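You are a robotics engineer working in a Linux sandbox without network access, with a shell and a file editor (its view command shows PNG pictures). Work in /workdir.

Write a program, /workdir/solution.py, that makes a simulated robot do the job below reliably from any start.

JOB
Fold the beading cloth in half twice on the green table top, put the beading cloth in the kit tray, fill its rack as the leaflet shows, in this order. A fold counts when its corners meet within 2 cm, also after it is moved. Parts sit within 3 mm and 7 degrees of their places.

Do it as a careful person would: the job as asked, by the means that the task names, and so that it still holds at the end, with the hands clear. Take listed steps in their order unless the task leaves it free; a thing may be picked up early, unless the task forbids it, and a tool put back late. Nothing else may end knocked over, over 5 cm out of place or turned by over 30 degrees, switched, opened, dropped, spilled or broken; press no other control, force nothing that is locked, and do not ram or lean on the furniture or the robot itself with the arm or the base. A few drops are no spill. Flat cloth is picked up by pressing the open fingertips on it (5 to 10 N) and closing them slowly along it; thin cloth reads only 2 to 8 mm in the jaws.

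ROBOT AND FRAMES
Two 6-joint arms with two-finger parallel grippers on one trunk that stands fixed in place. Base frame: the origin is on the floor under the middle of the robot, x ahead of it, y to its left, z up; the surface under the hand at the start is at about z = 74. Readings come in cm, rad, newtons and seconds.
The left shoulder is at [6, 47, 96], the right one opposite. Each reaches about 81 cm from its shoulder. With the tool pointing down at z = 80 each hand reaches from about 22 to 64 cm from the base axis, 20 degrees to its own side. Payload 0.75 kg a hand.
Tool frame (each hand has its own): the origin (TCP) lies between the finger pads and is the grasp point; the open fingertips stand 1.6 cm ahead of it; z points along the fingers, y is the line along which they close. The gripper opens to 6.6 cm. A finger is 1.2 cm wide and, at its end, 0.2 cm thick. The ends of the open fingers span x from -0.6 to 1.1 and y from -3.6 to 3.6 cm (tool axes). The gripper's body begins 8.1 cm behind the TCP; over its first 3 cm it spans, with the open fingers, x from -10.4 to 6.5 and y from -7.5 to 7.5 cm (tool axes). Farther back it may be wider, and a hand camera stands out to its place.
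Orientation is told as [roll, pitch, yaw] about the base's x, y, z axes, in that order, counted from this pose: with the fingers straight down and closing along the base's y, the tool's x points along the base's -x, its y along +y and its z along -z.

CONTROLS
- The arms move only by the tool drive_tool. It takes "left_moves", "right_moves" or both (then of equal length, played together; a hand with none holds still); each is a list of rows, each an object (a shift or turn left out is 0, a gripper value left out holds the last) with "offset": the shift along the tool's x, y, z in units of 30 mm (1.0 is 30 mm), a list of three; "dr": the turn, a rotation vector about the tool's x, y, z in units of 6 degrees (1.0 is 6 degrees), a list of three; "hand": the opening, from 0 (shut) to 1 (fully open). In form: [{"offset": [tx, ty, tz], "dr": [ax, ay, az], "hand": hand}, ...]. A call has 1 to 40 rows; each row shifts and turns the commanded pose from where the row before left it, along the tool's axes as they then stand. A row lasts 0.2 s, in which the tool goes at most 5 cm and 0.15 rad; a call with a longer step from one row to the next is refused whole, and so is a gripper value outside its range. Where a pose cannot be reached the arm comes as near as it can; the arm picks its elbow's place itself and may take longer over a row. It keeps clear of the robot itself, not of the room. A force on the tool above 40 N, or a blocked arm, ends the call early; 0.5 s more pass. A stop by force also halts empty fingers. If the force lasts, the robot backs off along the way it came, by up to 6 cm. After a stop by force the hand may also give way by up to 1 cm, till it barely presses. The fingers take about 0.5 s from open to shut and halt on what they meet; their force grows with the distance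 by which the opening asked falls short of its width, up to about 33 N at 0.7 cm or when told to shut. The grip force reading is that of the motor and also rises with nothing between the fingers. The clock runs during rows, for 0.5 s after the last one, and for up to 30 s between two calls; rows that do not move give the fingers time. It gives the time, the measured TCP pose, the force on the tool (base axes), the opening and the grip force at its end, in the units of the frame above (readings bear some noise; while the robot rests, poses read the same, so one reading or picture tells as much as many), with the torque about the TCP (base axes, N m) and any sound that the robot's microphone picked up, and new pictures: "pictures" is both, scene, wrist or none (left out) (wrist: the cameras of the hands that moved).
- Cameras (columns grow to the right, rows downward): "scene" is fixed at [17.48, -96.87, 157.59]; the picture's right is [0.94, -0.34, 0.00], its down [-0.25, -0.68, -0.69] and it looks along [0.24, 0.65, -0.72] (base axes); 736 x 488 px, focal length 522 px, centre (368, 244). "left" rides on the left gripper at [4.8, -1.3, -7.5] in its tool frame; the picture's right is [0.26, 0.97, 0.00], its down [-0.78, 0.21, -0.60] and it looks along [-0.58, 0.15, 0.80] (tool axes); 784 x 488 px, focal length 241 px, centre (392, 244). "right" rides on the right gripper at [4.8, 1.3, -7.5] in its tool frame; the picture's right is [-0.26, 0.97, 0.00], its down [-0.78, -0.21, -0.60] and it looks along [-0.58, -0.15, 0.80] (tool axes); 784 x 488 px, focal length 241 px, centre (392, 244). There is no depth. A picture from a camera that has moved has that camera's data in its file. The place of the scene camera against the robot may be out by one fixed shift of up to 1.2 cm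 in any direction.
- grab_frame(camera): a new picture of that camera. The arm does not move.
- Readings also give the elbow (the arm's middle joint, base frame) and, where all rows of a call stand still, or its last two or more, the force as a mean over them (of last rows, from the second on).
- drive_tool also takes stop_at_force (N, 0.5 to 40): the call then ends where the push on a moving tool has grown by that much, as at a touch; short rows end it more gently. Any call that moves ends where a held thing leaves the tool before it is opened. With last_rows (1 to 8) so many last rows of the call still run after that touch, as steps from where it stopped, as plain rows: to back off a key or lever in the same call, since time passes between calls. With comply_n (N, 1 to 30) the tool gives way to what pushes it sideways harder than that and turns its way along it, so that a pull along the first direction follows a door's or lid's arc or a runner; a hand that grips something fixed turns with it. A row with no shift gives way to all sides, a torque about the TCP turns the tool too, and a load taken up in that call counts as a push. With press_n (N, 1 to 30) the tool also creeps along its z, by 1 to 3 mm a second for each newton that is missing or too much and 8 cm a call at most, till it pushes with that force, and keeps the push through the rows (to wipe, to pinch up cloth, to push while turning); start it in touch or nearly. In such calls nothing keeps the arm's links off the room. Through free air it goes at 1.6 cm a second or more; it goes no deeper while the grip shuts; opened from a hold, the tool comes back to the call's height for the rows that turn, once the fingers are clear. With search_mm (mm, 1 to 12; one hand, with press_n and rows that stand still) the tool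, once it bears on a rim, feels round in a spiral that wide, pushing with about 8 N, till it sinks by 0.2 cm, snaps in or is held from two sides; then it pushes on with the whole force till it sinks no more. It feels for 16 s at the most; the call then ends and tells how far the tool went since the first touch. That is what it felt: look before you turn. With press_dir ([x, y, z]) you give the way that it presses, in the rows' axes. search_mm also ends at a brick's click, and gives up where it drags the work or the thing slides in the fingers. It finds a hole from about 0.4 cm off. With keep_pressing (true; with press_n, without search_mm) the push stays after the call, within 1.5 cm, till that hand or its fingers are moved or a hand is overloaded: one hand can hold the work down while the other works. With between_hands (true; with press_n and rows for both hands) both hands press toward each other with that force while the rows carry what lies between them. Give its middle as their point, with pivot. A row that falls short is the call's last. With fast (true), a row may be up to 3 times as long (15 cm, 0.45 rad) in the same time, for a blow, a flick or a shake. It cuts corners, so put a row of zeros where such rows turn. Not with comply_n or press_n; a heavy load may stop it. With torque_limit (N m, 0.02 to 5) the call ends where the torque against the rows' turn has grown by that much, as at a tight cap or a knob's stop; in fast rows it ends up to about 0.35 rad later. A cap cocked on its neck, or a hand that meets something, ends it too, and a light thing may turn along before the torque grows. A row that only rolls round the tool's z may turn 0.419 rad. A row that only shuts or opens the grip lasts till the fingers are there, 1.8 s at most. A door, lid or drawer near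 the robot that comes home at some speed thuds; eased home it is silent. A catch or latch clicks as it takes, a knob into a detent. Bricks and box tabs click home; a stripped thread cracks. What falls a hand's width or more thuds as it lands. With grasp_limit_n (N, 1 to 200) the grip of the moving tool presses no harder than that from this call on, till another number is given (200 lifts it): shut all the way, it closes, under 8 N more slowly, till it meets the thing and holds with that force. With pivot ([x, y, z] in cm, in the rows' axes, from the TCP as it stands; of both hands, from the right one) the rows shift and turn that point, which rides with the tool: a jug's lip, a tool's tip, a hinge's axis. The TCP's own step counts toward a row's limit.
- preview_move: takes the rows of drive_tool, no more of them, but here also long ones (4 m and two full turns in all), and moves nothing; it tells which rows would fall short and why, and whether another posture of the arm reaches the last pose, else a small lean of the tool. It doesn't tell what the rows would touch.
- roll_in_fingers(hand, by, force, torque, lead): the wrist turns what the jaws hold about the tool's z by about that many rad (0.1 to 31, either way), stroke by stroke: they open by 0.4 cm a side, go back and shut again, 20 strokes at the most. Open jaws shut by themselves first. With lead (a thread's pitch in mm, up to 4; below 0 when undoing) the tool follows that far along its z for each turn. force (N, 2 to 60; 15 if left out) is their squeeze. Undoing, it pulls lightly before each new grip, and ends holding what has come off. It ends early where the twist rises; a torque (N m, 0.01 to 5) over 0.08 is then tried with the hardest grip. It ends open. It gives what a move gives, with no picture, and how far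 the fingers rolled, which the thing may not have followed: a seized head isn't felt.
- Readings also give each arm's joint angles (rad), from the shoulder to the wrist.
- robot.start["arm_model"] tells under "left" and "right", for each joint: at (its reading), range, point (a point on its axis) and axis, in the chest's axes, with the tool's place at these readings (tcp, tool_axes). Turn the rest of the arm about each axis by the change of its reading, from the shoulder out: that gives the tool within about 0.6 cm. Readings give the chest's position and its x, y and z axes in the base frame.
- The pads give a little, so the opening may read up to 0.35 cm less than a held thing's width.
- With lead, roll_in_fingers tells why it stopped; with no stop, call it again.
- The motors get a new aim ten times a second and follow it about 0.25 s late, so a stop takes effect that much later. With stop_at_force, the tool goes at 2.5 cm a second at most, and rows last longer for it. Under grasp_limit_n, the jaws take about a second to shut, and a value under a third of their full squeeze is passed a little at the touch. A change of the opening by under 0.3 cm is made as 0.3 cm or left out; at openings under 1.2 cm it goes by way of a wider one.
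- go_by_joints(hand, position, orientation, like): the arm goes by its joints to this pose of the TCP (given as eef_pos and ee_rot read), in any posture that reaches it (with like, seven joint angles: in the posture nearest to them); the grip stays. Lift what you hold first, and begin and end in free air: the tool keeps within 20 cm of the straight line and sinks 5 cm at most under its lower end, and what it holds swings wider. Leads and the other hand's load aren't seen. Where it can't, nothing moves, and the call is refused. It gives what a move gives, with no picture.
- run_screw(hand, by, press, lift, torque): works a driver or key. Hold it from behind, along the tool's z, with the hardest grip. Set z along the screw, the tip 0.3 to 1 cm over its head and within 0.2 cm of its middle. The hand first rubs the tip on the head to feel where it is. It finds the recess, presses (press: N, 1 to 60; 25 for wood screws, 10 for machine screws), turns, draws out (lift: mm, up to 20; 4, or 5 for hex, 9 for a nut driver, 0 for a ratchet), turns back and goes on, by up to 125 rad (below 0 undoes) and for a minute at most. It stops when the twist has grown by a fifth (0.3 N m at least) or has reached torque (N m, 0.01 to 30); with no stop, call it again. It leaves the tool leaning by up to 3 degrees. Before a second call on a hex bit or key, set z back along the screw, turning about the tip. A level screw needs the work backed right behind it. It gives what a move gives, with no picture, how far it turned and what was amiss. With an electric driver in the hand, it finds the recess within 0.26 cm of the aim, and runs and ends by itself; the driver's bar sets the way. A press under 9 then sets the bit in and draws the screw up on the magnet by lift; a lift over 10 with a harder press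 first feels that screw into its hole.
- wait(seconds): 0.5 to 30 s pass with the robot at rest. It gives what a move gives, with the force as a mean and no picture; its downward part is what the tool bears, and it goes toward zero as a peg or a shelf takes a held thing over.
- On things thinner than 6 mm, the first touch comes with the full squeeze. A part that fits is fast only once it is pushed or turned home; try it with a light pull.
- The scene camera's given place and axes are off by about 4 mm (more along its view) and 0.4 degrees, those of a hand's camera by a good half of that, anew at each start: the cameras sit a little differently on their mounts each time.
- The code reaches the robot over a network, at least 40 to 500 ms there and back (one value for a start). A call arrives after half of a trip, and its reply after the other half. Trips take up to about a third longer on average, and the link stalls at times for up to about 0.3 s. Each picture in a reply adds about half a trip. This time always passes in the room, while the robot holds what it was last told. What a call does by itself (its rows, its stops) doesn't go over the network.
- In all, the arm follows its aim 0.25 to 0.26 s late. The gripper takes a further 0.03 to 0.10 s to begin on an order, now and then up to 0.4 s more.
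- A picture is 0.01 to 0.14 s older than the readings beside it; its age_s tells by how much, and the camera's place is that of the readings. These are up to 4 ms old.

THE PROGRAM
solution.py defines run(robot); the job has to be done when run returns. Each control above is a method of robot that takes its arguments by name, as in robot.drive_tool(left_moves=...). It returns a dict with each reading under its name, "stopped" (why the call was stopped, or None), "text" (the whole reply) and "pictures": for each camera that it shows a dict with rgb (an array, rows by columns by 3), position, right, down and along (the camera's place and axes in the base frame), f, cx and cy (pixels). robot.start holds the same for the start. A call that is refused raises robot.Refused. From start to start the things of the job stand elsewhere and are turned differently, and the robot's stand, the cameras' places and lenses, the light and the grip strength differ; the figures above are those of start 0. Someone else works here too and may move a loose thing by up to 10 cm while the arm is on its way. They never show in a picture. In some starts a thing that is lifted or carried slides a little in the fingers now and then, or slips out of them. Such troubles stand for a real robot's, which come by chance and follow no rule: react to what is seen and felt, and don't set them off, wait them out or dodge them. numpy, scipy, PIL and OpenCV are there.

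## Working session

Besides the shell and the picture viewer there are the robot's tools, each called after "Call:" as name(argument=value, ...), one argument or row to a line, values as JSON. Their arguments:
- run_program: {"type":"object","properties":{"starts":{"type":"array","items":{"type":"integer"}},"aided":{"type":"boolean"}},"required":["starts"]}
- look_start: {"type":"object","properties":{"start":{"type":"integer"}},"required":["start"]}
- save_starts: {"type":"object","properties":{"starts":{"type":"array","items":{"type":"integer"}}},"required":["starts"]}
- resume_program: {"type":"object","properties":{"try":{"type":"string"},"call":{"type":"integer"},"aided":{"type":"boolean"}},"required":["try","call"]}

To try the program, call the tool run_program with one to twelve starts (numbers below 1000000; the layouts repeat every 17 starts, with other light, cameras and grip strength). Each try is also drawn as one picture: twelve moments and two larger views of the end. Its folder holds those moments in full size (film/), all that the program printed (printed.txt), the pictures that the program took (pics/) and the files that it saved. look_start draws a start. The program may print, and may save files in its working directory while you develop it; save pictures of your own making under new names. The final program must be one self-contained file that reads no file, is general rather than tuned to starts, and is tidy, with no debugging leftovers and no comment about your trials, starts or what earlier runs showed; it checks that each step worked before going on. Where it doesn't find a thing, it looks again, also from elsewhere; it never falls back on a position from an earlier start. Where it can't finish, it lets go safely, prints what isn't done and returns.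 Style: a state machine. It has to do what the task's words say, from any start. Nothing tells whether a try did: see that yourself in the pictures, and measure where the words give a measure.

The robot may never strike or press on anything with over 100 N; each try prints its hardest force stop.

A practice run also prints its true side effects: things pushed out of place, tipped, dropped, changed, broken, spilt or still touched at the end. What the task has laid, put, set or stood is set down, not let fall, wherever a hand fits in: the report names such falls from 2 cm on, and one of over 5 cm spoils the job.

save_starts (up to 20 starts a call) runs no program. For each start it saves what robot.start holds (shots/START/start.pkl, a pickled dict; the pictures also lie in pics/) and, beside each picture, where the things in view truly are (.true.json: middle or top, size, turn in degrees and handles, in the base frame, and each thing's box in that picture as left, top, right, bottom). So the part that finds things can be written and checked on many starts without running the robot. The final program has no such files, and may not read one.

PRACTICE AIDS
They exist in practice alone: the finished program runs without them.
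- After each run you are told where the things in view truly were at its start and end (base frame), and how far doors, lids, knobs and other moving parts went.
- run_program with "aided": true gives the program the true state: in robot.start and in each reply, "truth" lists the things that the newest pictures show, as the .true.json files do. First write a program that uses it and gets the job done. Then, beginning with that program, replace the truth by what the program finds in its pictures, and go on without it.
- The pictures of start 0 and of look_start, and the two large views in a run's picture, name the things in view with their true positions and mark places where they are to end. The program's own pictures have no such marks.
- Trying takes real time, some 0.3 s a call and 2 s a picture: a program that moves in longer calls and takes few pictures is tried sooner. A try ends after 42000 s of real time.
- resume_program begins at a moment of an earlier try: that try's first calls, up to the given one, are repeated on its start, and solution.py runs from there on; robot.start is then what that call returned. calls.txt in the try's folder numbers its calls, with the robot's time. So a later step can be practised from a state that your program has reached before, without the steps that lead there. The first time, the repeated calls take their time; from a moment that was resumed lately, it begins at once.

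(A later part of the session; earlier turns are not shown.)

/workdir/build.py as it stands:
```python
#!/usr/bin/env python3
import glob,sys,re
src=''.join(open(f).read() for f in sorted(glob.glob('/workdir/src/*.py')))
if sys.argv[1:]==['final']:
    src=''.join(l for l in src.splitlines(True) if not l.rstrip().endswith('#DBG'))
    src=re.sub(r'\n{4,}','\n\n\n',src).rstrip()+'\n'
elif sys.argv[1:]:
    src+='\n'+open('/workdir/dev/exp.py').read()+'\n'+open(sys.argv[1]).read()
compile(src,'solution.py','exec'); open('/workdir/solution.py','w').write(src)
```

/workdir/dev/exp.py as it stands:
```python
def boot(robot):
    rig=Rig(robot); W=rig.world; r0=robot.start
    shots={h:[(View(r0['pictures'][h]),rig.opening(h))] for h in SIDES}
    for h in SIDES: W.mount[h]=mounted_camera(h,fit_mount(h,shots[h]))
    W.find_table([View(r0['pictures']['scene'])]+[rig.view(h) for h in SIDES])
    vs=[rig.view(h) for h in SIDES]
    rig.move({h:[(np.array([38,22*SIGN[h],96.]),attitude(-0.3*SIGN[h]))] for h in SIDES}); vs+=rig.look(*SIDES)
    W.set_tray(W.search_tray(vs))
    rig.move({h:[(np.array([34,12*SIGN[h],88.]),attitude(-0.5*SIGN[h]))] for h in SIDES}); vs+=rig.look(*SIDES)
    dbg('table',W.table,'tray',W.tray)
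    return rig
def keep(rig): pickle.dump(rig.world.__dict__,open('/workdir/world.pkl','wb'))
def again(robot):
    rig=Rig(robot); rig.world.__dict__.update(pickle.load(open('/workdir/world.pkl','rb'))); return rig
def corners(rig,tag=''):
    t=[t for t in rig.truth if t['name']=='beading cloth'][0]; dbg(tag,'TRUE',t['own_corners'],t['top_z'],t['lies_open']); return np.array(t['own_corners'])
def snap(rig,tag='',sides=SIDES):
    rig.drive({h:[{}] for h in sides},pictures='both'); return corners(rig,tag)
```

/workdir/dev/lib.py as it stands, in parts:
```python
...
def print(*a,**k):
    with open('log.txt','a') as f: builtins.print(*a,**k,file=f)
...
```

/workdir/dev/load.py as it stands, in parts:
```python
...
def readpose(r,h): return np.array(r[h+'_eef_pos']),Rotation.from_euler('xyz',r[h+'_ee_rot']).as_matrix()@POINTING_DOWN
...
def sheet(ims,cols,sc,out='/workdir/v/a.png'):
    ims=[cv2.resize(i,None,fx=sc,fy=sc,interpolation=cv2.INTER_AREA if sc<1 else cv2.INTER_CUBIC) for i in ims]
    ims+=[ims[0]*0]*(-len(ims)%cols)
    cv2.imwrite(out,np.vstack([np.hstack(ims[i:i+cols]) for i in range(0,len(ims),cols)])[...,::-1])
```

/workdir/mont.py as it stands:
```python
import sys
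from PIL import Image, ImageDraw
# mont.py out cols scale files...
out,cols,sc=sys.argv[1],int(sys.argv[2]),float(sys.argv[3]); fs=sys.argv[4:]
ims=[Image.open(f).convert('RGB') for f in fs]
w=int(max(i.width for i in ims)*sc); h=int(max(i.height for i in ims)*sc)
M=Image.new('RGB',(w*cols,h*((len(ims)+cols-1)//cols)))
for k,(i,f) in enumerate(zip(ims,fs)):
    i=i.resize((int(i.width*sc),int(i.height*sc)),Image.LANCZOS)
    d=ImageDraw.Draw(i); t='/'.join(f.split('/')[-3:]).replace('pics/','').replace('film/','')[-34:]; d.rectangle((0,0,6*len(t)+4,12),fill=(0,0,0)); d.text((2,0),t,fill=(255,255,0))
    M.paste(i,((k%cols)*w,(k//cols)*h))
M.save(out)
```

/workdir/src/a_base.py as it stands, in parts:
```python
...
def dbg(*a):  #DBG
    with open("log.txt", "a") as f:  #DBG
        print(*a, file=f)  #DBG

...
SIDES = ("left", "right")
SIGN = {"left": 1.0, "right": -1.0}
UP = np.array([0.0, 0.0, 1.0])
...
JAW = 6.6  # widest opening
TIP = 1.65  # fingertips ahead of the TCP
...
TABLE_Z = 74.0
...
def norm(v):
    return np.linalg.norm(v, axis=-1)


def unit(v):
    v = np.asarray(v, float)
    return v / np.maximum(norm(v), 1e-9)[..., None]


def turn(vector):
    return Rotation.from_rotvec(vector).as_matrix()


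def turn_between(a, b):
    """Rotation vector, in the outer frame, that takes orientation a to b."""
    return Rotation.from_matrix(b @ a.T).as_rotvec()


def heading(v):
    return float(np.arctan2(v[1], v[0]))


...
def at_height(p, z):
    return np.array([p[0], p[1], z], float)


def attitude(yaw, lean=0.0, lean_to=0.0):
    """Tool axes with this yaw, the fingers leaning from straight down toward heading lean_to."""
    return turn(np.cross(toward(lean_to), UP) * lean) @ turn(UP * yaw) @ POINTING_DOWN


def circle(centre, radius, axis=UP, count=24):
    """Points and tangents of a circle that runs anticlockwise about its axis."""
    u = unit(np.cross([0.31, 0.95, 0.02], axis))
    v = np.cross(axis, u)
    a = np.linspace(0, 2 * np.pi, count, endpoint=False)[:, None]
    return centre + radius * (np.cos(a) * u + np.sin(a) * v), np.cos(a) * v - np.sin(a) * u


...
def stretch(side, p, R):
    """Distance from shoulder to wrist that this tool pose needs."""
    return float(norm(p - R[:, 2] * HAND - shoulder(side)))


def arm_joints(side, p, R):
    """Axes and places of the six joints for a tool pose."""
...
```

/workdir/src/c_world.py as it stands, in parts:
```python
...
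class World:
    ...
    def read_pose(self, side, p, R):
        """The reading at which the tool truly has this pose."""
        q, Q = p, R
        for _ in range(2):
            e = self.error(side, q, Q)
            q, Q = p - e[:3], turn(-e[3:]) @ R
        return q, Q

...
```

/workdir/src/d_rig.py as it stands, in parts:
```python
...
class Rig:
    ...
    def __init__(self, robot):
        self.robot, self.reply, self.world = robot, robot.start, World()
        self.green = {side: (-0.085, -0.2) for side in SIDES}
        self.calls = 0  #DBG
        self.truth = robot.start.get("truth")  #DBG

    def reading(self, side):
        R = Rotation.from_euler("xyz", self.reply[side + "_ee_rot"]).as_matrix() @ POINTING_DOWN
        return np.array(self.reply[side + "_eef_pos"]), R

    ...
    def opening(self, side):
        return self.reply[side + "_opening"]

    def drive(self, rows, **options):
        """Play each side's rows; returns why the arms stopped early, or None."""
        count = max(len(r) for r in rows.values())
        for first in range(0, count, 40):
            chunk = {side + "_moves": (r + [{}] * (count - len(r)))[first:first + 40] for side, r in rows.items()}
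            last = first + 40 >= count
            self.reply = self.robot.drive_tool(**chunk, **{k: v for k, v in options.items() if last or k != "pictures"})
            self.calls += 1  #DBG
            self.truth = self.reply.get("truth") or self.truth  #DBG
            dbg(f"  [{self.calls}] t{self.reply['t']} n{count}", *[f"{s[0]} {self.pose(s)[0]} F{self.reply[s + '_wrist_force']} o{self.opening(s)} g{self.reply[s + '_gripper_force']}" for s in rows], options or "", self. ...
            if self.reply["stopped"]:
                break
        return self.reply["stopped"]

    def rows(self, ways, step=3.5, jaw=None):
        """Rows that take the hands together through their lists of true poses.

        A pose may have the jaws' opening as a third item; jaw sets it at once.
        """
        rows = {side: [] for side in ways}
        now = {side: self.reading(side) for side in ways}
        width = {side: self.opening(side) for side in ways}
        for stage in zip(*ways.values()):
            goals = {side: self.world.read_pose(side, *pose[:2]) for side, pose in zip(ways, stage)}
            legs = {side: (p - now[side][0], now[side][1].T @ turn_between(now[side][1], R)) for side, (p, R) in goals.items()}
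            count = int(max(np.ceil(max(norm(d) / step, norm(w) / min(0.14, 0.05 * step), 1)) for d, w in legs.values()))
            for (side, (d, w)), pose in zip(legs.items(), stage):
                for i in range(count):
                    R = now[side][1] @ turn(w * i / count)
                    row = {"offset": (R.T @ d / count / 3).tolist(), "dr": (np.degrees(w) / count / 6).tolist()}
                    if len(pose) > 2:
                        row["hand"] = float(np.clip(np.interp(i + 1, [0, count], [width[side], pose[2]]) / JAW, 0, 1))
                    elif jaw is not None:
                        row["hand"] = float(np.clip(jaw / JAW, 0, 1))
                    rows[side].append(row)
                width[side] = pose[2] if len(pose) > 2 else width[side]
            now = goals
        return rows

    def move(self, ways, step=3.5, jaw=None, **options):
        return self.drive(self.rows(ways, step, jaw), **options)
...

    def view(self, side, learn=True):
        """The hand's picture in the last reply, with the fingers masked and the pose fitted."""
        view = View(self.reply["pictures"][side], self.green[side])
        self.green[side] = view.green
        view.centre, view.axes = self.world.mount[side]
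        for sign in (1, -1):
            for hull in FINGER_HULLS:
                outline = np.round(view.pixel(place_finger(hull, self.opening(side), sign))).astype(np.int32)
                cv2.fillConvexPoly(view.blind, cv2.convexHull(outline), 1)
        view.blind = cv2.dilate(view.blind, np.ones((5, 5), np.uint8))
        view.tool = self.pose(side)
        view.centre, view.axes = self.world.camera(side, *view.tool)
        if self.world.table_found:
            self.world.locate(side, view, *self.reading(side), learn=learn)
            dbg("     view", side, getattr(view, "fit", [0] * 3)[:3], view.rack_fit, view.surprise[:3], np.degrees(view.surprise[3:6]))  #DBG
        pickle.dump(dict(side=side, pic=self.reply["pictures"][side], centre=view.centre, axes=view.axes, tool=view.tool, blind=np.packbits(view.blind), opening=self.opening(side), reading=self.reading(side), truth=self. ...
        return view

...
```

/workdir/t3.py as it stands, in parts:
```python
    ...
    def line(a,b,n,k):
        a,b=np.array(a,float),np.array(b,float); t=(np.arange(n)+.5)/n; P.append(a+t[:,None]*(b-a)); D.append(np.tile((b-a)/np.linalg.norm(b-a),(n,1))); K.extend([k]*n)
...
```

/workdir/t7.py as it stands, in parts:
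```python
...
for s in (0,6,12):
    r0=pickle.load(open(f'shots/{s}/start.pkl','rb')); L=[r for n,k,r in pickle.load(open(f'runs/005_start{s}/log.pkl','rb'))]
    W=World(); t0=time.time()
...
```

View /workdir/v/a.png

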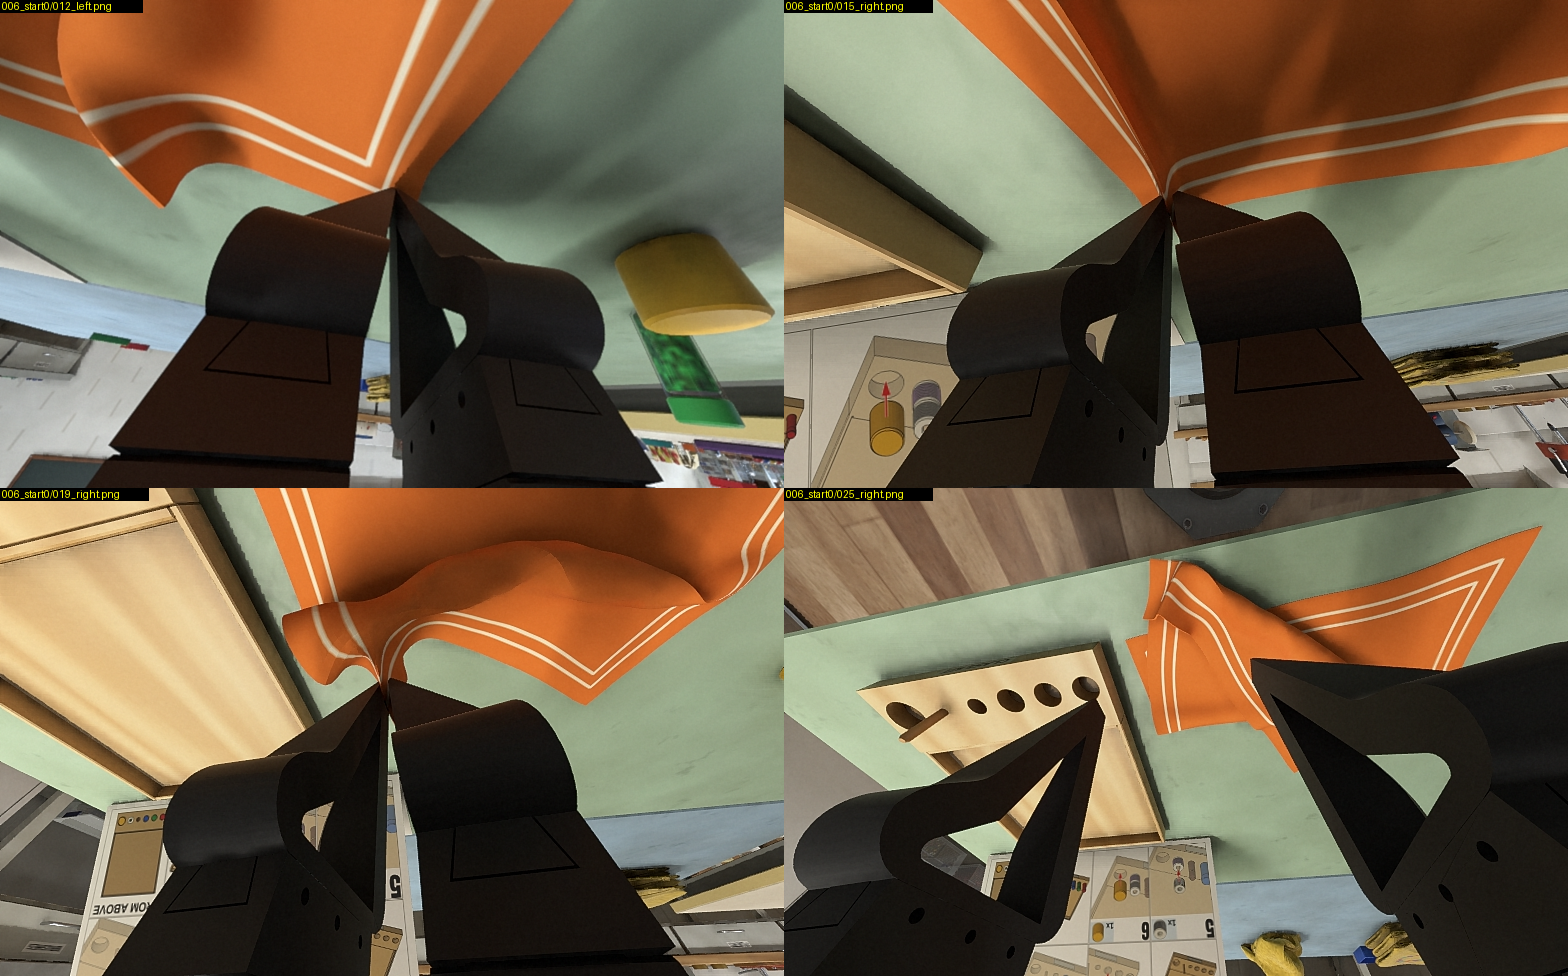

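```bash
cd /workdir && head -c 1500 runs/005_start0/calls.txt; echo; cat runs/005_start0/solution.py | tail -30; cat dev/lib.py | head -60; python3 -c "
import pickle
L=pickle.load(open('runs/005_start0/log.pkl','rb')); print(type(L),len(L)); r=L[3]; print(type(r)); print({k:v for k,v in (r if isinstance(r,dict) else r[-1]).items() if k not in('pictures','truth')})
d=pickle.load(open('shots/0/start.pkl','rb')); print(d['arm_model'])"
```

```text
1 2.6 s drive_tool
2 6.9 s drive_tool
3 11.6 s drive_tool
4 15.7 s drive_tool
5 18.4 s drive_tool
6 22.1 s drive_tool
7 25.2 s drive_tool
8 27.4 s drive_tool
9 30.4 s drive_tool
10 33.4 s drive_tool
11 36.5 s drive_tool
12 40.6 s drive_tool
13 43.7 s drive_tool
14 46.6 s drive_tool
15 49.3 s drive_tool
16 53.6 s drive_tool
17 57.9 s drive_tool
18 61.6 s drive_tool
19 64.7 s drive_tool
20 68.2 s drive_tool
21 72.7 s drive_tool
22 75.2 s drive_tool
23 78.2 s drive_tool
24 82.9 s drive_tool
25 86.6 s drive_tool
26 88.5 s drive_tool
27 90.4 s drive_tool
28 92.3 s drive_tool
29 94.2 s drive_tool

import sys; sys.path.insert(0,'/workdir/dev')
from lib import *
def run(robot):
    b=Bot(robot); rng=np.random.default_rng(1)
    T=[t for t in b.truth if t['name']=='green table top'][0]['top']
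    def sample(h):
        sg=1 if h=='left' else -1
        while True:
            p=np.array([rng.uniform(26,T[0]+(5 if sg>0 else -5)),sg*rng.uniform(14,45),rng.uniform(86,100)])
            az=np.degrees(np.arctan2(p[1]-SH[h][1],p[0]-6))
            R=ori(rng.uniform(-70,70),rng.choice([0,0,rng.uniform(-20,40)]),az+rng.uniform(-60,60))
            if 25<reach(h,p,R)<57: return p,R
    for i in range(24):
        b.path({h:[sample(h)] for h in SH},step=3.5,rot=0.14,hold=2,pictures='wrist')
    b.path({'left':[([35,14,88],ori(0))],'right':[([35,-14,88],ori(0))]},hold=2,pictures='wrist')
    for o in (0.75,0.5,0.25,0):
        b.grip(list(SH),o,o,hold=3,pictures='wrist')
    b.save()
import os, pickle, numpy as np
from scipy.spatial.transform import Rotation as Rot
np.set_printoptions(precision=2,suppress=True,linewidth=160)
import builtins
def print(*a,**k):
    with open('log.txt','a') as f: builtins.print(*a,**k,file=f)
R0=np.diag([-1.,1,-1])
SH={'left':np.array([6,47,96.]),'right':np.array([6,-47,96.])}
def rpy(r,p,y): return Rot.from_euler('xyz',[r,p,y]).as_matrix()@R0
def ori(yaw,tilt=0,az=0):
    "fingers lean by tilt (deg) toward azimuth az (deg); yaw deg"
    a=np.radians(az); ax=np.array([np.sin(a),-np.cos(a),0])
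    return Rot.from_rotvec(ax*np.radians(tilt)).as_matrix()@rpy(0,0,np.radians(yaw))
def reach(h,p,R): return np.linalg.norm(np.array(p)-R[:,2]*19.97-SH[h])
class Bot:
    def __init__(s,robot):
        s.robot=robot; s.r=robot.start; s.log=[]; s.truth=s.r.get('truth')
    def pose(s,h): return np.array(s.r[h+'_eef_pos']), rpy(*s.r[h+'_ee_rot'])
    def call(s,name,*a,**k):
        r=getattr(s.robot,name)(*a,**k); s.log.append((name,k,r))
        if 'left_eef_pos' in r: s.r=r
        if r.get('truth'): s.truth=r['truth']
        return r
    def drive(s,**k): return s.call('drive_tool',**k)
    def show(s,tag,hs):
        r=s.r
        print(f"[{len(s.log)}] {tag} t={r['t']}",*[f"{h[0]} {r[h+'_eef_pos']} {r[h+'_ee_rot']} F{r[h+'_wrist_force']} o{r[h+'_opening']} g{r[h+'_gripper_force']}" for h in hs],r['stopped'] or '')
    def path(s,ways,step=2.5,rot=0.1,hand=None,hold=0,tag='go',**k):
        "ways: {hand:[(p,R),...]} equal lengths"
        hs=list(ways); cur={h:s.pose(h) for h in hs}; rows={h:[] for h in hs}
        for j in range(len(ways[hs[0]])):
            seg={}
            for h in hs:
                p,R=ways[h][j]; p=np.array(p,float); R=cur[h][1] if R is None else R
                seg[h]=(p-cur[h][0],Rot.from_matrix(cur[h][1].T@R).as_rotvec(),p,R)
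            n=int(max(max(1,np.ceil(np.linalg.norm(d)/step),np.ceil(np.linalg.norm(rv)/rot)) for d,rv,_,_ in seg.values()))
            for h in hs:
                d,rv,p,R=seg[h]
                for i in range(n):
                    Ri=cur[h][1]@Rot.from_rotvec(rv*i/n).as_matrix()
                    row={'offset':list(Ri.T@d/n/3),'dr':list(np.degrees(rv)/n/6)}
                    if hand is not None: row['hand']=hand
                    rows[h].append(row)
                cur[h]=(p,R)
        for h in hs: rows[h]+=[{}]*hold
        N=len(rows[hs[0]])
        for i in range(0,N,40):
            kk=dict(k)
            if i+40<N: kk.pop('pictures',None)
            r=s.drive(**{h+'_moves':rows[h][i:i+40] for h in hs},**kk)
            if r['stopped']: break
        s.show(tag,hs); return r
    def go(s,h,p,R=None,**k): return s.path({h:[(p,R)]},**k)
    def grip(s,hs,a,b,n=1,hold=0,**k):
        rows=[{'hand':float(v)} for v in np.linspace(a,b,n+1)[1:]]+[{}]*hold
        r=s.drive(**{h+'_moves':rows for h in hs},**k); s.show('grip',hs); return r
    def cloth(s):
        for t in s.truth:
            if t['name']=='beading cloth': return t
    def save(s): pickle.dump(s.log,open('log.pkl','wb'))
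<class 'list'> 29
<class 'tuple'>
{'stopped': None, 'text': "t: 15.7\nleft_eef_pos: [27.7, 33.52, 98.12]\nleft_ee_rot: [-0.019, -0.014, 0.225]\nleft_wrist_force: [5.2, -4.7, 0.4]\nleft_mean force: [4.22, -3.97, 1.34]\nleft_torque: [-0.04, -0.06, 0.08]\nleft_opening: 6.59\nleft_gripper_force: 0.1\nleft_joint angles: [0.552, -0.319, 0.0, 2.169, 0.005, 1.267, 0.775]\nleft_elbow: [2.79, 49.0, 126.41]\nright_eef_pos: [38.32, -37.02, 88.83]\nright_ee_rot: [0.04, -0.386, 0.764]\nright_wrist_force: [4.3, 1.5, 0.9]\nright_mean force: [3.97, 1.37, 1.11]\nright_torque: [0.01, 0.14, -0.01]\nright_opening: 6.59\nright_gripper_force: 0.0\nright_joint angles: [0.152, -0.049, 0.0, 2.302, 0.431, 0.635, -0.937]\nright_elbow: [10.38, -46.29, 126.29]\nleft joints allow a turn about the tool's z of: [3.84, -2.269]\nright joints allow a turn about the tool's z of: [4.014, -2.094]\nchest position: [0.0, 0.01, 96.0]\nchest axes: [[1.0, 0.0, 0.0], [0.0, 1.0, 0.0], [0.0, 0.0, 1.0]]", 't': 15.7, 'left_eef_pos': [27.7, 33.52, 98.12], 'left_ee_rot': [-0.019, -0.014, 0.225], 'left_wrist_force': [5.2, -4.7, 0.4], 'left_mean force': [4.22, -3.97, 1.34], 'left_torque': [-0.04, -0.06, 0.08], 'left_opening': 6.59, 'left_gripper_force': 0.1, 'left_joint angles': [0.552, -0.319, 0.0, 2.169, 0.005, 1.267, 0.775], 'left_elbow': [2.79, 49.0, 126.41], 'right_eef_pos': [38.32, -37.02, 88.83], 'right_ee_rot': [0.04, -0.386, 0.764], 'right_wrist_force': [4.3, 1.5, 0.9], 'right_mean force': [3.97, 1.37, 1.11], 'right_torque': [0.01, 0.14, -0.01], 'right_opening': 6.59, 'right_gripper_force': 0.0, 'right_joint angles': [0.152, -0.049, 0.0, 2.302, 0.431, 0.635, -0.937], 'right_elbow': [10.38, -46.29, 126.29], "left joints allow a turn about the tool's z of": [3.84, -2.269], "right joints allow a turn about the tool's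 z of": [4.014, -2.094], 'chest position': [0.0, 0.01, 96.0], 'chest axes': [[1.0, 0.0, 0.0], [0.0, 1.0, 0.0], [0.0, 0.0, 1.0]]}
{'left': {'at': [0.65363, 0.31398, 0.0, 1.39871, 0.00105, 1.45107, 0.65136], 'range': [[-3.05433, 3.05433], [-1.81514, 1.22173], [0.0, 0.0], [0.03491, 3.10669], [-3.05433, 3.05433], [-1.8326, 2.19911], [-3.05433, 3.05433]], 'point': [[6.0, 47.0, -4.8], [6.0, 47.0, 0.0], [6.0, 47.0, 0.0], [17.85, 37.92, 26.69], [33.57, 25.88, 23.86], [41.43, 19.86, 22.45], [41.24, 20.0, 11.98]], 'axis': [[0.0, 0.0, -1.0], [0.608, 0.7939, 0.0], [0.0, 0.0, 0.0], [0.608, 0.7939, 0.0], [-0.7859, 0.6019, 0.1415], [0.6079, 0.794, -0.0011], [0.0183, -0.0127, 0.9998]], 'slides': [False, False, False, False, False, False, False], 'tcp': [41.07, 20.12, 2.48], 'tool_axes': [[-0.9998, 0.0012, 0.0175], [0.0014, 0.9999, 0.0126], [-0.0175, 0.0127, -0.9998]]}, 'right': {'at': [0.89047, 0.21049, 0.0, 1.29137, -0.00035, 1.66225, 0.88593], 'range': [[-3.05433, 3.05433], [-1.81514, 1.22173], [0.0, 0.0], [0.03491, 3.10669], [-3.05433, 3.05433], [-1.8326, 2.19911], [-3.05433, 3.05433]], 'point': [[6.0, -47.0, -4.81], [6.0, -47.0, 0.0], [6.0, -47.0, 0.0], [13.61, -37.6, 28.09], [26.16, -22.09, 29.47], [32.43, -14.34, 30.16], [32.29, -14.52, 19.69]], 'axis': [[0.0, 0.0, 1.0], [-0.7773, 0.6291, 0.0], [0.0, 0.0, 0.0], [-0.7773, 0.6291, 0.0], [0.6276, 0.7755, 0.0689], [-0.7773, 0.6291, -0.0003], [-0.0139, -0.0177, -0.9997]], 'slides': [False, False, False, False, False, False, False], 'tcp': [32.16, -14.69, 10.19], 'tool_axes': [[-0.9999, -0.0036, 0.0131], [-0.0038, 0.9998, -0.0176], [-0.0131, -0.0177, -0.9998]]}}
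```

```bash
cd /workdir && cat > t8.py <<'E'
exec(open('dev/load.py').read())
import matplotlib; matplotlib.use('Agg'); import matplotlib.pyplot as plt
fig,ax=plt.subplots(3,6,figsize=(20,11))
for si,s in enumerate((0,6,12)):
    L=pickle.load(open(f'runs/005_start{s}/log.pkl','rb')); st=pickle.load(open(f'shots/{s}/start.pkl','rb'))
    for h in SIDES:
        p,R=readpose(st,h); D=[];prev=readpose(st,h)
        for n,k,r in L[:25]:
            for row in k.get(h+'_moves',[]):
                p=p+R@np.array(row.get('offset',[0,0,0]))*3; R=R@turn(np.radians(np.array(row.get('dr',[0,0,0]))*6))
            q,Q=readpose(r,h); ax_,pl=arm_joints(h,q,Q); J=np.vstack([np.cross(ax_,q-pl).T,ax_.T])
            dq=np.linalg.solve(J,np.r_[p-q,turn_between(Q,R)]); tau=J.T@np.r_[np.array(r[h+'_wrist_force'])/100,r[h+'_torque']]*[1,1,1,1,1,1]
            D.append(np.r_[np.degrees(dq),tau,p-q,r['stopped'] is not None])
        D=np.array(D)
        if si==0: print(h); print(D[:12])
        for j in range(6): ax[si,j].plot(D[:,6+j],D[:,j],'o' if h=='left' else 'x'); ax[si,j].grid(True)
plt.tight_layout(); plt.savefig('v/a.png',dpi=70)
E
python3 t8.py
```

```text
Traceback (most recent call last):
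  File "/workdir/t8.py", line 2, in <module>
    import matplotlib; matplotlib.use('Agg'); import matplotlib.pyplot as plt
    ^^^^^^^^^^^^^^^^^
ModuleNotFoundError: No module named 'matplotlib'
```

```bash
cd /workdir && cat > dev/plot.py <<'E'
import cv2,numpy as np
COL=[(255,0,0),(0,140,0),(0,0,255),(200,120,0),(160,0,160),(0,150,150),(0,0,0)]
def panel(series,title='',w=330,h=260,line=False,equal=False):
    im=np.full((h,w,3),255,np.uint8); A=np.vstack([np.c_[x,y] for x,y in series]); lo,hi=A.min(0),A.max(0); d=np.maximum(hi-lo,1e-6); lo=lo-.06*d; hi=hi+.06*d
    f=lambda x,y:(int((x-lo[0])/(hi[0]-lo[0])*(w-1)),int((hi[1]-y)/(hi[1]-lo[1])*(h-1)))
    cv2.line(im,f(lo[0],0),f(hi[0],0),(200,)*3); cv2.line(im,f(0,lo[1]),f(0,hi[1]),(200,)*3)
    for k,(x,y) in enumerate(series):
        P=[f(a,b) for a,b in zip(x,y)]
        for p in P: cv2.circle(im,p,2,COL[k%7],-1)
        if line: cv2.polylines(im,[np.array(P)],False,COL[k%7])
    cv2.putText(im,f"{title} x{lo[0]:.2f}..{hi[0]:.2f} y{lo[1]:.2f}..{hi[1]:.2f}",(3,12),0,0.4,(0,0,0),1,cv2.LINE_AA); cv2.rectangle(im,(0,0),(w-1,h-1),(0,0,0))
    return im
E
sed -i '/matplotlib/d;/^fig/d;/^plt/d' t8.py && python3 - <<'E'
s=open('t8.py').read()
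s=s.replace("for si,s in","from dev.plot import *\nP={}\nfor si,s in").replace("ax[si,j].plot(D[:,6+j],D[:,j],'o' if h=='left' else 'x'); ax[si,j].grid(True)","P.setdefault((si,j),[]).append((D[:,6+j],D[:,j]))")
s+="sheet([panel(P[k],str(k),w=290,h=250) for k in sorted(P)],6,1)\n"
open('t8.py','w').write(s)
E
python3 t8.py | head -14
```

```text
left
[[ 0.18  0.25  0.26  0.56  0.01 -0.69 -0.55 -1.3  -0.91 -0.09 -0.02  0.14 -0.17  0.3  -0.28  0.  ]
 [-0.29  0.56 -0.72  0.26  0.35  0.2  -0.    0.56  2.9   0.01  2.11 -0.11  0.07 -0.23 -0.14  0.  ]
 [-0.31 -1.04  0.99  0.01 -0.7  -0.46  0.14 -0.02 -2.61  0.17 -1.79  0.1  -0.27 -0.12  0.35  0.  ]
 [ 0.32  0.13  0.06  0.23  0.41 -0.02 -0.24 -0.03 -2.14 -0.27 -1.45 -0.08 -0.03  0.27 -0.09  0.  ]
 [-0.28  0.8  -0.79  0.09 -0.02  0.01  0.7   0.19  2.13 -0.04  1.29  0.06  0.18 -0.42 -0.19  0.  ]
 [ 0.22 -0.32  0.59  0.42 -0.65  0.22 -0.36  1.17  3.45 -0.21  2.79 -0.12  0.16  0.32 -0.    0.  ]
 [ 0.13  0.08  0.1   0.65  0.02 -0.9  -0.22 -0.06 -1.73 -0.05 -0.94  0.07 -0.01  0.24 -0.08  0.  ]
 [ 0.07  0.49 -0.56  0.68  0.17 -1.09 -0.36  0.53  2.52 -0.08  1.28  0.1   0.3   0.18 -0.02  0.  ]
 [-0.04  0.58 -0.2  -0.14 -0.35 -0.31  0.25  0.38  2.26  0.1   1.19  0.04  0.1  -0.22 -0.25  0.  ]
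 [ 0.3   0.57 -0.39  0.12 -0.22 -0.07  0.14  0.41  2.85  0.04  1.83 -0.07  0.33  0.09 -0.24  0.  ]
 [ 0.05  0.01  0.2   0.44 -0.53  0.1  -0.39  0.91  2.95 -0.01  1.94 -0.09  0.13  0.18 -0.11  0.  ]
 [-0.56 -0.23  0.33  0.12 -0.15 -0.74  0.13 -0.07 -2.33  0.15 -1.34  0.07 -0.29 -0.15 -0.01  0.  ]]
right
```

View /workdir/v/a.png

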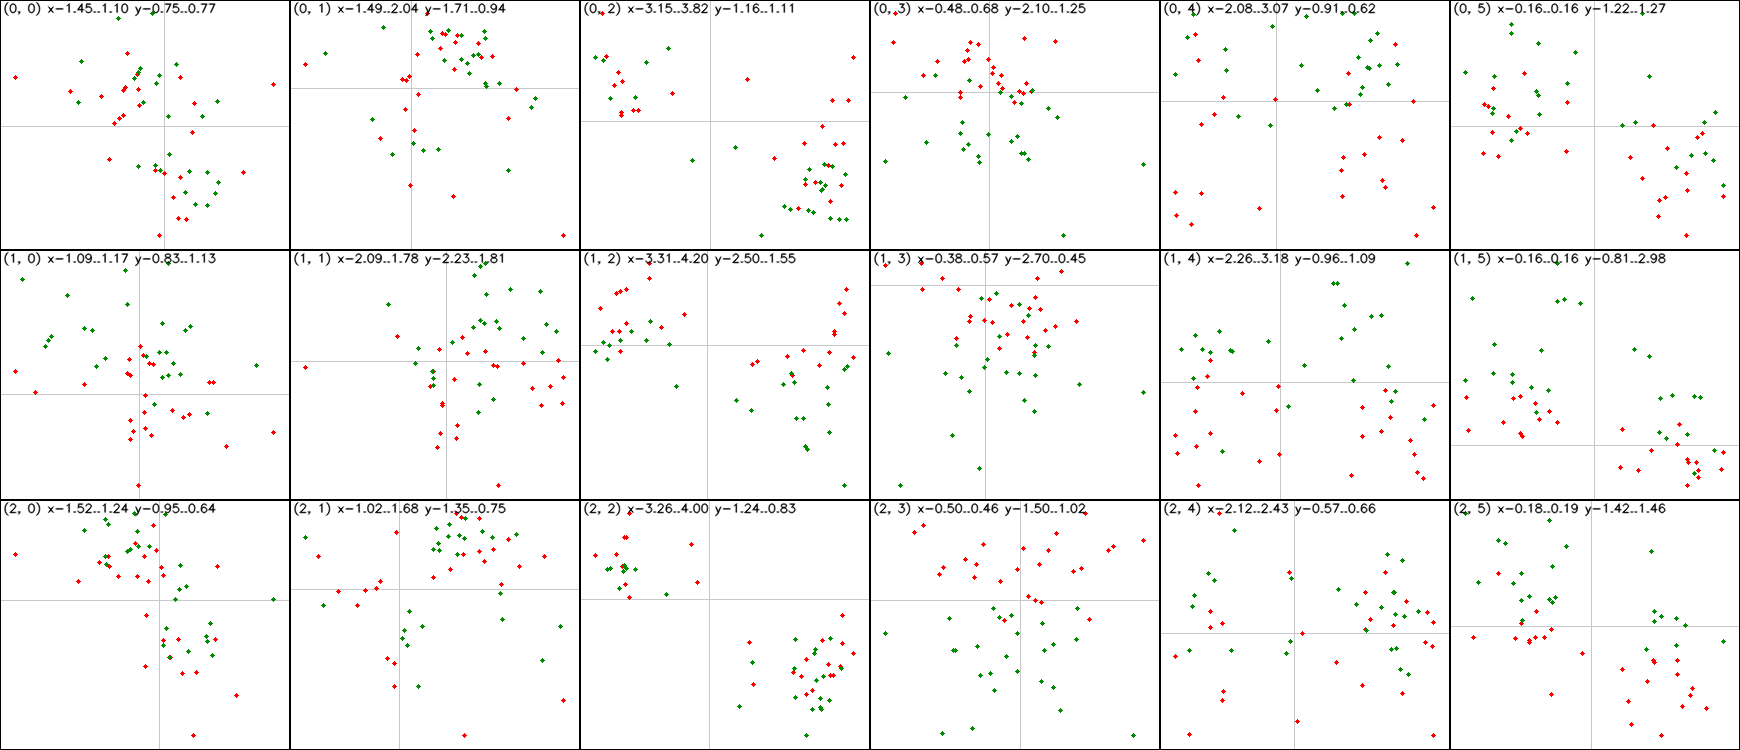

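```bash
cd /workdir && python3 - <<'E'
s=open('src/d_rig.py').read()
i=s.index('    def drive(self'); j=s.index('    def view(self')
new='''    def drive(self, rows, **options):
        """Play each side's rows; returns why the arms stopped early, or None."""
        count = max(len(r) for r in rows.values())
        for first in range(0, count, 40):
            chunk = {side: (r + [{}] * (count - len(r)))[first:first + 40] for side, r in rows.items()}
            extras = {key: value for key, value in options.items() if key != "pictures" or first + 40 >= count}
            self.reply = self.robot.drive_tool(**{side + "_moves": r for side, r in chunk.items()}, **extras)
            for side, played in chunk.items():
                p, R = self.aim[side]
                for row in played:
                    p, R = p + R @ row.get("offset", (0, 0, 0)) * 3, R @ turn(np.radians(row.get("dr", (0, 0, 0))) * 6)
                lost = self.reply["stopped"] or "press_n" in options or norm(p - self.reading(side)[0]) > 2.5
                self.aim[side] = self.reading(side) if lost else (p, R)
            self.calls += 1  #DBG
            self.truth = self.reply.get("truth") or self.truth  #DBG
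            dbg(f"  [{self.calls}] t{self.reply['t']} n{count}", *[f"{s[0]} {self.pose(s)[0]} {np.degrees(self.pose(s)[1][:2, 2])} F{self.reply[s + '_wrist_force']} o{self.opening(s)} g{self.reply[s + '_gripper_force']}" for s in rows], *options.keys(), self.reply["stopped"] or "")  #DBG
            if self.reply["stopped"]:
                break
        return self.reply["stopped"]

    def rows(self, ways, step=3.5, jaw=None):
        """Rows that take the hands together through their lists of true poses.

        A pose may have the jaws' opening as a third item; jaw sets it at once.
        """
        rows = {side: [] for side in ways}
        now = {side: self.aim[side] for side in ways}
        width = {side: self.opening(side) for side in ways}
        for stage in zip(*ways.values()):
            goals = {side: self.world.read_pose(side, *pose[:2]) for side, pose in zip(ways, stage)}
            legs = {side: (p - now[side][0], now[side][1].T @ turn_between(now[side][1], R)) for side, (p, R) in goals.items()}
            count = int(max(np.ceil(max(norm(d) / step, norm(w) / min(0.14, 0.05 * step), 1)) for d, w in legs.values()))
            for (side, (d, w)), pose in zip(legs.items(), stage):
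                for i in range(count):
                    R = now[side][1] @ turn(w * i / count)
                    row = {"offset": (R.T @ d / count / 3).tolist(), "dr": (np.degrees(w) / count / 6).tolist()}
                    if len(pose) > 2:
                        row["hand"] = float(np.clip(np.interp(i + 1, [0, count], [width[side], pose[2]]) / JAW, 0, 1))
                    elif jaw is not None:
                        row["hand"] = float(np.clip(jaw / JAW, 0, 1))
                    rows[side].append(row)
                width[side] = pose[2] if len(pose) > 2 else width[side]
            now = goals
        return rows

    def move(self, ways, step=3.5, jaw=None, rest=0, **options):
        return self.drive({side: r + [{}] * rest for side, r in self.rows(ways, step, jaw).items()}, **options)

    def go(self, side, p, R=None, **options):
        return self.move({side: [(np.asarray(p, float), self.pose(side)[1] if R is None else R)]}, **options)

    def jaws(self, sides, width, rows=2, **options):
        return self.drive({side: [{"hand": float(np.clip(width / JAW, 0, 1))}] * rows for side in sides}, **options)

    @staticmethod
    def backed_off(side, p, R, rise):
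        """A pose a little above this one, from which every joint comes down the same way."""
        axes, places = arm_joints(side, p, R)
        J = np.vstack([np.cross(axes, p - places).T, axes.T])
        back = np.linalg.lstsq(J, np.r_[UP * rise, 0, 0, 0], rcond=1e-3)[0]
        back[[1, 2, 4]] = np.where(back[[1, 2, 4]] < 0, -1, 1) * np.maximum(abs(back[[1, 2, 4]]), 0.018)
        back[[0, 3, 5]] = 0.014, -0.025, 0.03
        d, w = np.split(J @ back, 2)
        return p + d, turn(w) @ R

    def settle(self, goals, within=0.15, tries=4, rise=1.0, **options):
        """Bring the hands exactly to their true poses; returns whether they are there.

        Each try comes down the same way, so friction holds the joints back
        alike and even a very small correction is followed.
        """
        for _ in range(tries):
            backs = {side: self.backed_off(side, p, R, rise) for side, (p, R) in goals.items()}
            ways = {side: [backs[side], backs[side], goal, goal, goal] for side, goal in goals.items()}
            if self.move(ways, step=2.5, **options):
                return False
            for side in goals:
                self.aim[side] = self.reading(side)
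            dbg("     settle", {s[0]: (p - self.pose(s)[0], np.degrees(turn_between(self.pose(s)[1], R))) for s, (p, R) in goals.items()})  #DBG
            goals = {side: (p, R) for side, (p, R) in goals.items()
                     if max(norm(p - self.pose(side)[0]), 20 * norm(turn_between(self.pose(side)[1], R))) > within}
            if not goals:
                return True
        return False

'''
s=s[:i]+new+s[j:]
s=s.replace('''        self.calls = 0  #DBG''','''        self.aim = {side: self.reading(side) for side in SIDES}  # the commanded poses, as read
        self.calls = 0  #DBG''')
open('src/d_rig.py','w').write(s)
E
cat >> dev/exp.py <<'E'
def variant(L):
    import os
    k=int(open('/workdir/count').read()); open('/workdir/count','w').write(str(k+1)); dbg('VARIANT',k,L[k%len(L)]); return L[k%len(L)]
def leaning(h,tip,yaw,to,most=57.5,least=0):
    for lean in np.radians(np.arange(least,70,2)):
        R=attitude(yaw,lean,to); p=tip-R[:,2]*TIP
        if stretch(h,p,R)<most: break
    return p,R
E
cat > e2.py <<'E'
def run(robot):
    V=variant([dict(mode='y',op=6.5,shift=1),dict(mode='x',op=6.5,shift=0),dict(mode='y',op=4.5,shift=0),dict(mode='x',op=4.5,shift=0)])
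    rig=boot(robot); keep(rig); c=corners(rig)
    ex=unit(c[3]-c[0]); ey=np.cross(UP,ex); yaw=heading(ex); op=V['op']
    G={}; Y={}
    for h,k in (('left',0),('right',1)):
        s=SIGN[h]
        if V['mode']=='y': tip=c[k]+ex*1.8-s*ey*(op/2+1.2); Y[h]=yaw
        else: tip=c[k]+ex*(op/2+1.2)-s*ey*2.5; Y[h]=yaw-s*np.pi/2
        G[h]=(at_height(tip,TABLE_Z+0.2+TIP),attitude(Y[h]))
    rig.move({h:[(p+UP*8,R)] for h,(p,R) in G.items()},jaw=op)
    rig.settle({h:(p+UP*0.8,R) for h,(p,R) in G.items()})
    rig.drive({h:[{}]*8 for h in SIDES},press_n=7)
    n=15
    rig.drive({h:[{'hand':op*(1-(i+1)/n)/JAW,'offset':[0,-SIGN[h]*op/2/n/3*V['shift'],0]} for i in range(n)]+[{}]*2 for h in SIDES},press_n=7)
    c1=snap(rig,'pinched')
    P={h:rig.pose(h) for h in SIDES}
    T={}
    for h,k in (('left',3),('right',2)):
        s=SIGN[h]
        tip=c1[k]-ex*2.0-s*ey*(op/2+1.2) if V['mode']=='y' else c1[k]-ex*(op*0.9)-s*ey*2.5
        T[h]=at_height(tip,TABLE_Z+1.5)
    def arc(t,h):
        a=at_height(P[h][0],TABLE_Z+0.2); u=(1-np.cos(np.pi*t))/2
        return leaning(h,a+(T[h]-a)*u+UP*10*np.sin(np.pi*t),Y[h],yaw)
    rig.move({h:[arc(t,h) for t in np.linspace(0.05,0.5,10)] for h in SIDES},step=2.5); snap(rig,'top')
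    rig.move({h:[arc(t,h) for t in np.linspace(0.55,1,10)] for h in SIDES},step=2.5,rest=2); snap(rig,'down')
    dbg('tips',[rig.pose(h)[0]+rig.pose(h)[1][:,2]*TIP for h in SIDES])
    rig.jaws(SIDES,JAW); snap(rig,'open')
    rig.move({h:[leaning(h,T[h]+UP*4,Y[h],yaw),leaning(h,T[h]+UP*12-ex*6,Y[h],yaw)] for h in SIDES}); c=snap(rig,'up')
    dbg('ERR',(c[3]-c[0])@np.c_[ex,ey],(c[2]-c[1])@np.c_[ex,ey])
E
echo 0 > count; ./build.py e2.py
```

```text
(no output)
```

Call:
run_program(
  starts=[0,0,0,0],
  aided=true,
)

```text
start 0: the program ran to its end; ended at 38 s after 20 calls; force stops 0; side effects: none; picture: runs/007_start0/film.png
truly, at the start (base frame, cm): beading cloth middle [44.0, -3.5, 74.1], its own corners [[25.8, 11.6, 74.1], [28.9, -20.6, 74.1], [61.1, -18.0, 74.1], [58.0, 14.2, 74.1]], 100% lying open; green table top top [54.5, -2.0, 74.0], turned -90.0 degrees; kit tray top [50.0, -35.5, 74.5], turned -90.0 degrees; sample tube middle [43.9, 29.5, 77.2], turned -24.0 degrees; sample tube middle [60.3, 28.6, 77.2], turned 61.0 degrees; sample tube middle [33.1, 22.4, 77.2], turned 148.0 degrees; needle case middle [43.4, 19.3, 77.2], turned -96.0 degrees; thread bobbin middle [27.0, 18.9, 75.1], turned 99.0 degrees; thread bobbin middle [48.9, 23.3, 75.1], turned 152.0 degrees; beeswax cake middle [55.8, 21.7, 75.7], turned -166.0 degrees; kit tray middle [46.0, -35.5, 77.5], turned -90.0 degrees
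truly, at the end (base frame, cm): beading cloth middle [53.3, -2.4, 74.4], its own corners [[52.0, 13.6, 74.4], [55.6, -17.6, 74.5], [60.2, -18.0, 74.1], [56.8, 14.2, 74.1]], 43% lying open; green table top top [54.5, -2.0, 74.0], turned -90.0 degrees; kit tray top [50.0, -35.5, 74.5], turned -90.0 degrees; sample tube middle [43.9, 29.5, 77.2], turned -24.0 degrees; needle case middle [43.4, 19.3, 77.2], turned -96.0 degrees; thread bobbin middle [48.9, 23.3, 75.1], turned 152.0 degrees; beeswax cake middle [55.8, 21.7, 75.7], turned -166.0 degrees; kit tray middle [46.0, -35.5, 77.5], turned -90.0 degrees; leaflet middle [74.0, -37.3, 87.3], turned -91.0 degrees
```

```bash
cd /workdir; tail -n +11 runs/007_start0/log.txt | cut -c1-230; cd runs/007_start0/pics; ls | tr '\n' ' '; python3 /workdir/mont.py /workdir/v/a.png 4 0.6 $(ls *.png | grep -E '(left|right)' | tail -10 | awk 'NR<=6||NR>8') 
```

```text
     view left (50, 50, 77) 0 [-0.18  0.07  0.06] [-0.2  -0.18 -0.16]
     view right (79, 81, 94) 2 [-0.18 -0.14  0.05] [ 0.22  0.13 -0.14]
table [54.37 -2.4  -0.01] tray [ 29.53 -35.35  -0.01]
 TRUE [[25.8, 11.6, 74.1], [28.9, -20.6, 74.1], [61.1, -18.0, 74.1], [58.0, 14.2, 74.1]] 74.3 1.0
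  [5] t9.1 n5 l [28.38  7.61 84.22] [0.53 0.04] F[-0.4, 2.3, 2.9] o6.59 g0.1 r [ 30.61 -15.94  83.48] [-0.28 -0.46] F[6.0, 7.1, -3.2] o6.59 g0.0 
  [6] t11.2 n7 l [28.73  7.25 77.15] [ 0.76 -0.27] F[1.7, -2.0, 2.8] o6.59 g0.0 r [ 30.52 -15.55  77.26] [0.53 0.48] F[-0.1, 2.2, 3.6] o6.59 g0.1 
     settle {'l': (array([-0.78,  0.06, -0.5 ]), array([0.27, 0.76, 0.1 ])), 'r': (array([-0.18, -0.47, -0.61]), array([-0.48,  0.53,  0.2 ]))}
  [7] t12.9 n5 l [27.79  7.32 76.64] [ 0.21 -0.12] F[1.9, -1.3, 2.2] o6.59 g0.2 r [ 30.42 -16.03  76.73] [0.38 0.3 ] F[-0.2, 1.8, 3.6] o6.59 g0.1 
     settle {'l': (array([ 0.16, -0.01,  0.01]), array([ 0.12,  0.21, -0.17])), 'r': (array([-0.09,  0.02, -0.08]), array([-0.3 ,  0.38, -0.44]))}
  [8] t14.6 n5 l [28.05  7.23 76.53] [-0.05  0.14] F[1.4, -2.2, 2.3] o6.59 g0.2 r [ 30.33 -15.92  76.44] [-0.2  -0.27] F[0.6, 1.3, 2.0] o6.59 g0.0 
     settle {'l': (array([-0.09,  0.08,  0.12]), array([-0.14, -0.05, -0.15])), 'r': (array([ 0.01, -0.1 ,  0.21]), array([ 0.27, -0.2 ,  0.23]))}
  [9] t16.3 n5 l [27.78  7.49 76.4 ] [-0.43  0.01] F[2.1, -2.9, 0.7] o6.59 g0.0 r [ 30.35 -16.01  76.59] [-0.31  0.14] F[-0.7, 0.6, 1.6] o6.59 g0.0 
     settle {'l': (array([ 0.18, -0.18,  0.25]), array([-0.01, -0.43, -0.17])), 'r': (array([-0.02, -0.01,  0.06]), array([-0.14, -0.31,  0.  ]))}
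  [10] t18.6 n8 l [27.88  7.38 75.75] [-0.06  0.1 ] F[-0.4, 2.8, 9.8] o6.31 g0.9 r [ 30.43 -16.04  75.76] [-0.14  0.12] F[-2.2, -1.6, 9.1] o6.3 g0.1 press_n 
  [11] t22.7 n17 l [28.11  4.33 75.73] [-0.09  0.21] F[-2.5, 8.9, 10.3] o0.27 g5.4 r [ 30.59 -13.42  75.76] [-0.32  0.13] F[-3.0, -8.8, 10.5] o0.35 g4.1 press_n 
  [12] t23.6 n1 l [28.1   4.31 75.73] [-0.09  0.21] F[-2.1, 8.1, 9.7] o0.27 g5.3 r [ 30.59 -13.41  75.76] [-0.32  0.13] F[-2.4, -5.3, 9.6] o0.35 g3.8 pictures 
pinched TRUE [[26.0, 4.6, 74.1], [29.1, -15.1, 74.1], [60.3, -17.7, 74.1], [56.3, 14.4, 74.1]] 76.2 0.89
  [13] t26.6 n10 l [40.46  6.8  85.61] [-0.86  0.33] F[-8.2, 9.0, 0.4] o0.27 g5.4 r [ 43.33 -13.19  85.64] [-0.69 -0.74] F[-7.6, -7.1, 0.5] o0.22 g32.7 
  [14] t27.5 n1 l [40.48  6.78 85.63] [-0.86  0.33] F[-7.3, 8.8, -0.5] o0.27 g5.2 r [ 43.37 -13.15  85.67] [-0.8  -0.74] F[-8.8, -8.2, -1.1] o0.22 g33.2 pictures 
top TRUE [[38.9, 7.1, 82.7], [41.7, -13.8, 82.6], [60.4, -17.7, 74.1], [56.7, 14.4, 74.1]] 85.6 0.59
  [15] t30.9 n12 l [52.87  8.73 76.15] [12.59  1.02] F[-10.5, 8.1, 3.3] o0.27 g5.1 r [ 56.04 -12.28  76.25] [12.85  1.25] F[-13.0, -9.2, 3.6] o0.22 g32.6 
  [16] t31.8 n1 l [52.92  8.72 76.15] [12.65  0.9 ] F[-6.9, 5.5, 3.2] o0.27 g5.7 r [ 56.06 -12.28  76.26] [12.85  1.25] F[-12.2, -7.9, 3.0] o0.22 g33.1 pictures 
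down TRUE [[51.5, 9.5, 74.2], [55.2, -14.1, 74.3], [60.4, -17.7, 74.1], [56.7, 14.4, 74.1]] 77.3 0.42
tips [array([53.28,  8.75, 74.54]), array([ 56.43, -12.24,  74.65])]
  [17] t33.6 n2 l [53.31  8.97 76.11] [13.15  0.76] F[6.1, -6.9, 3.4] o6.59 g0.0 r [ 56.46 -12.86  76.21] [12.99  0.89] F[-4.5, -3.5, 2.2] o6.58 g0.1 
  [18] t34.4 n1 l [53.31  8.97 76.11] [13.15  0.76] F[5.5, -7.4, 3.5] o6.59 g0.1 r [ 56.46 -12.86  76.2 ] [12.99  0.89] F[-5.2, -2.5, 2.4] o6.58 g0.1 pictures 
open TRUE [[51.9, 13.2, 74.3], [55.9, -17.5, 74.4], [60.5, -17.7, 74.1], [56.8, 14.4, 74.1]] 75.9 0.42
  [19] t36.5 n5 l [48.04  9.6  86.83] [2.41 1.36] F[4.5, -4.6, -3.9] o6.59 g0.0 r [ 51.48 -13.67  87.15] [ 2.65 -0.68] F[13.8, 10.4, -2.0] o6.59 g0.0 
  [20] t37.4 n1 l [47.96  9.6  86.86] [2.13 1.4 ] F[1.7, -1.9, -3.0] o6.59 g0.1 r [ 51.4  -13.67  87.12] [ 2.59 -0.68] F[9.9, 6.9, -0.5] o6.59 g0.0 pictures 
up TRUE [[52.0, 13.6, 74.4], [55.6, -17.6, 74.5], [60.2, -18.0, 74.1], [56.8, 14.2, 74.1]] 75.9 0.43
ERR [4.83 0.21] [ 4.55 -0.77]
000_left.json 000_left.png 000_right.json 000_right.png 000_scene.json 000_scene.png 002_left.json 002_left.png 002_right.json 002_right.png 005_left.json 005_left.png 005_right.json 005_right.png 016_left.json 016_left.png 016_right.json 016_right.png 016_scene.json 016_scene.png 018_left.json 018_left.png 018_right.json 018_right.png 018_scene.json 018_scene.png 020_left.json 020_left.png 020_right.json 020_right.png 020_scene.json 020_scene.png 022_left.json 022_left.png 022_right.json 022_right.png 022_scene.json 022_scene.png 024_left.json 024_left.png 024_right.json 024_right.png 024_scene.json 024_scene.png 
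```

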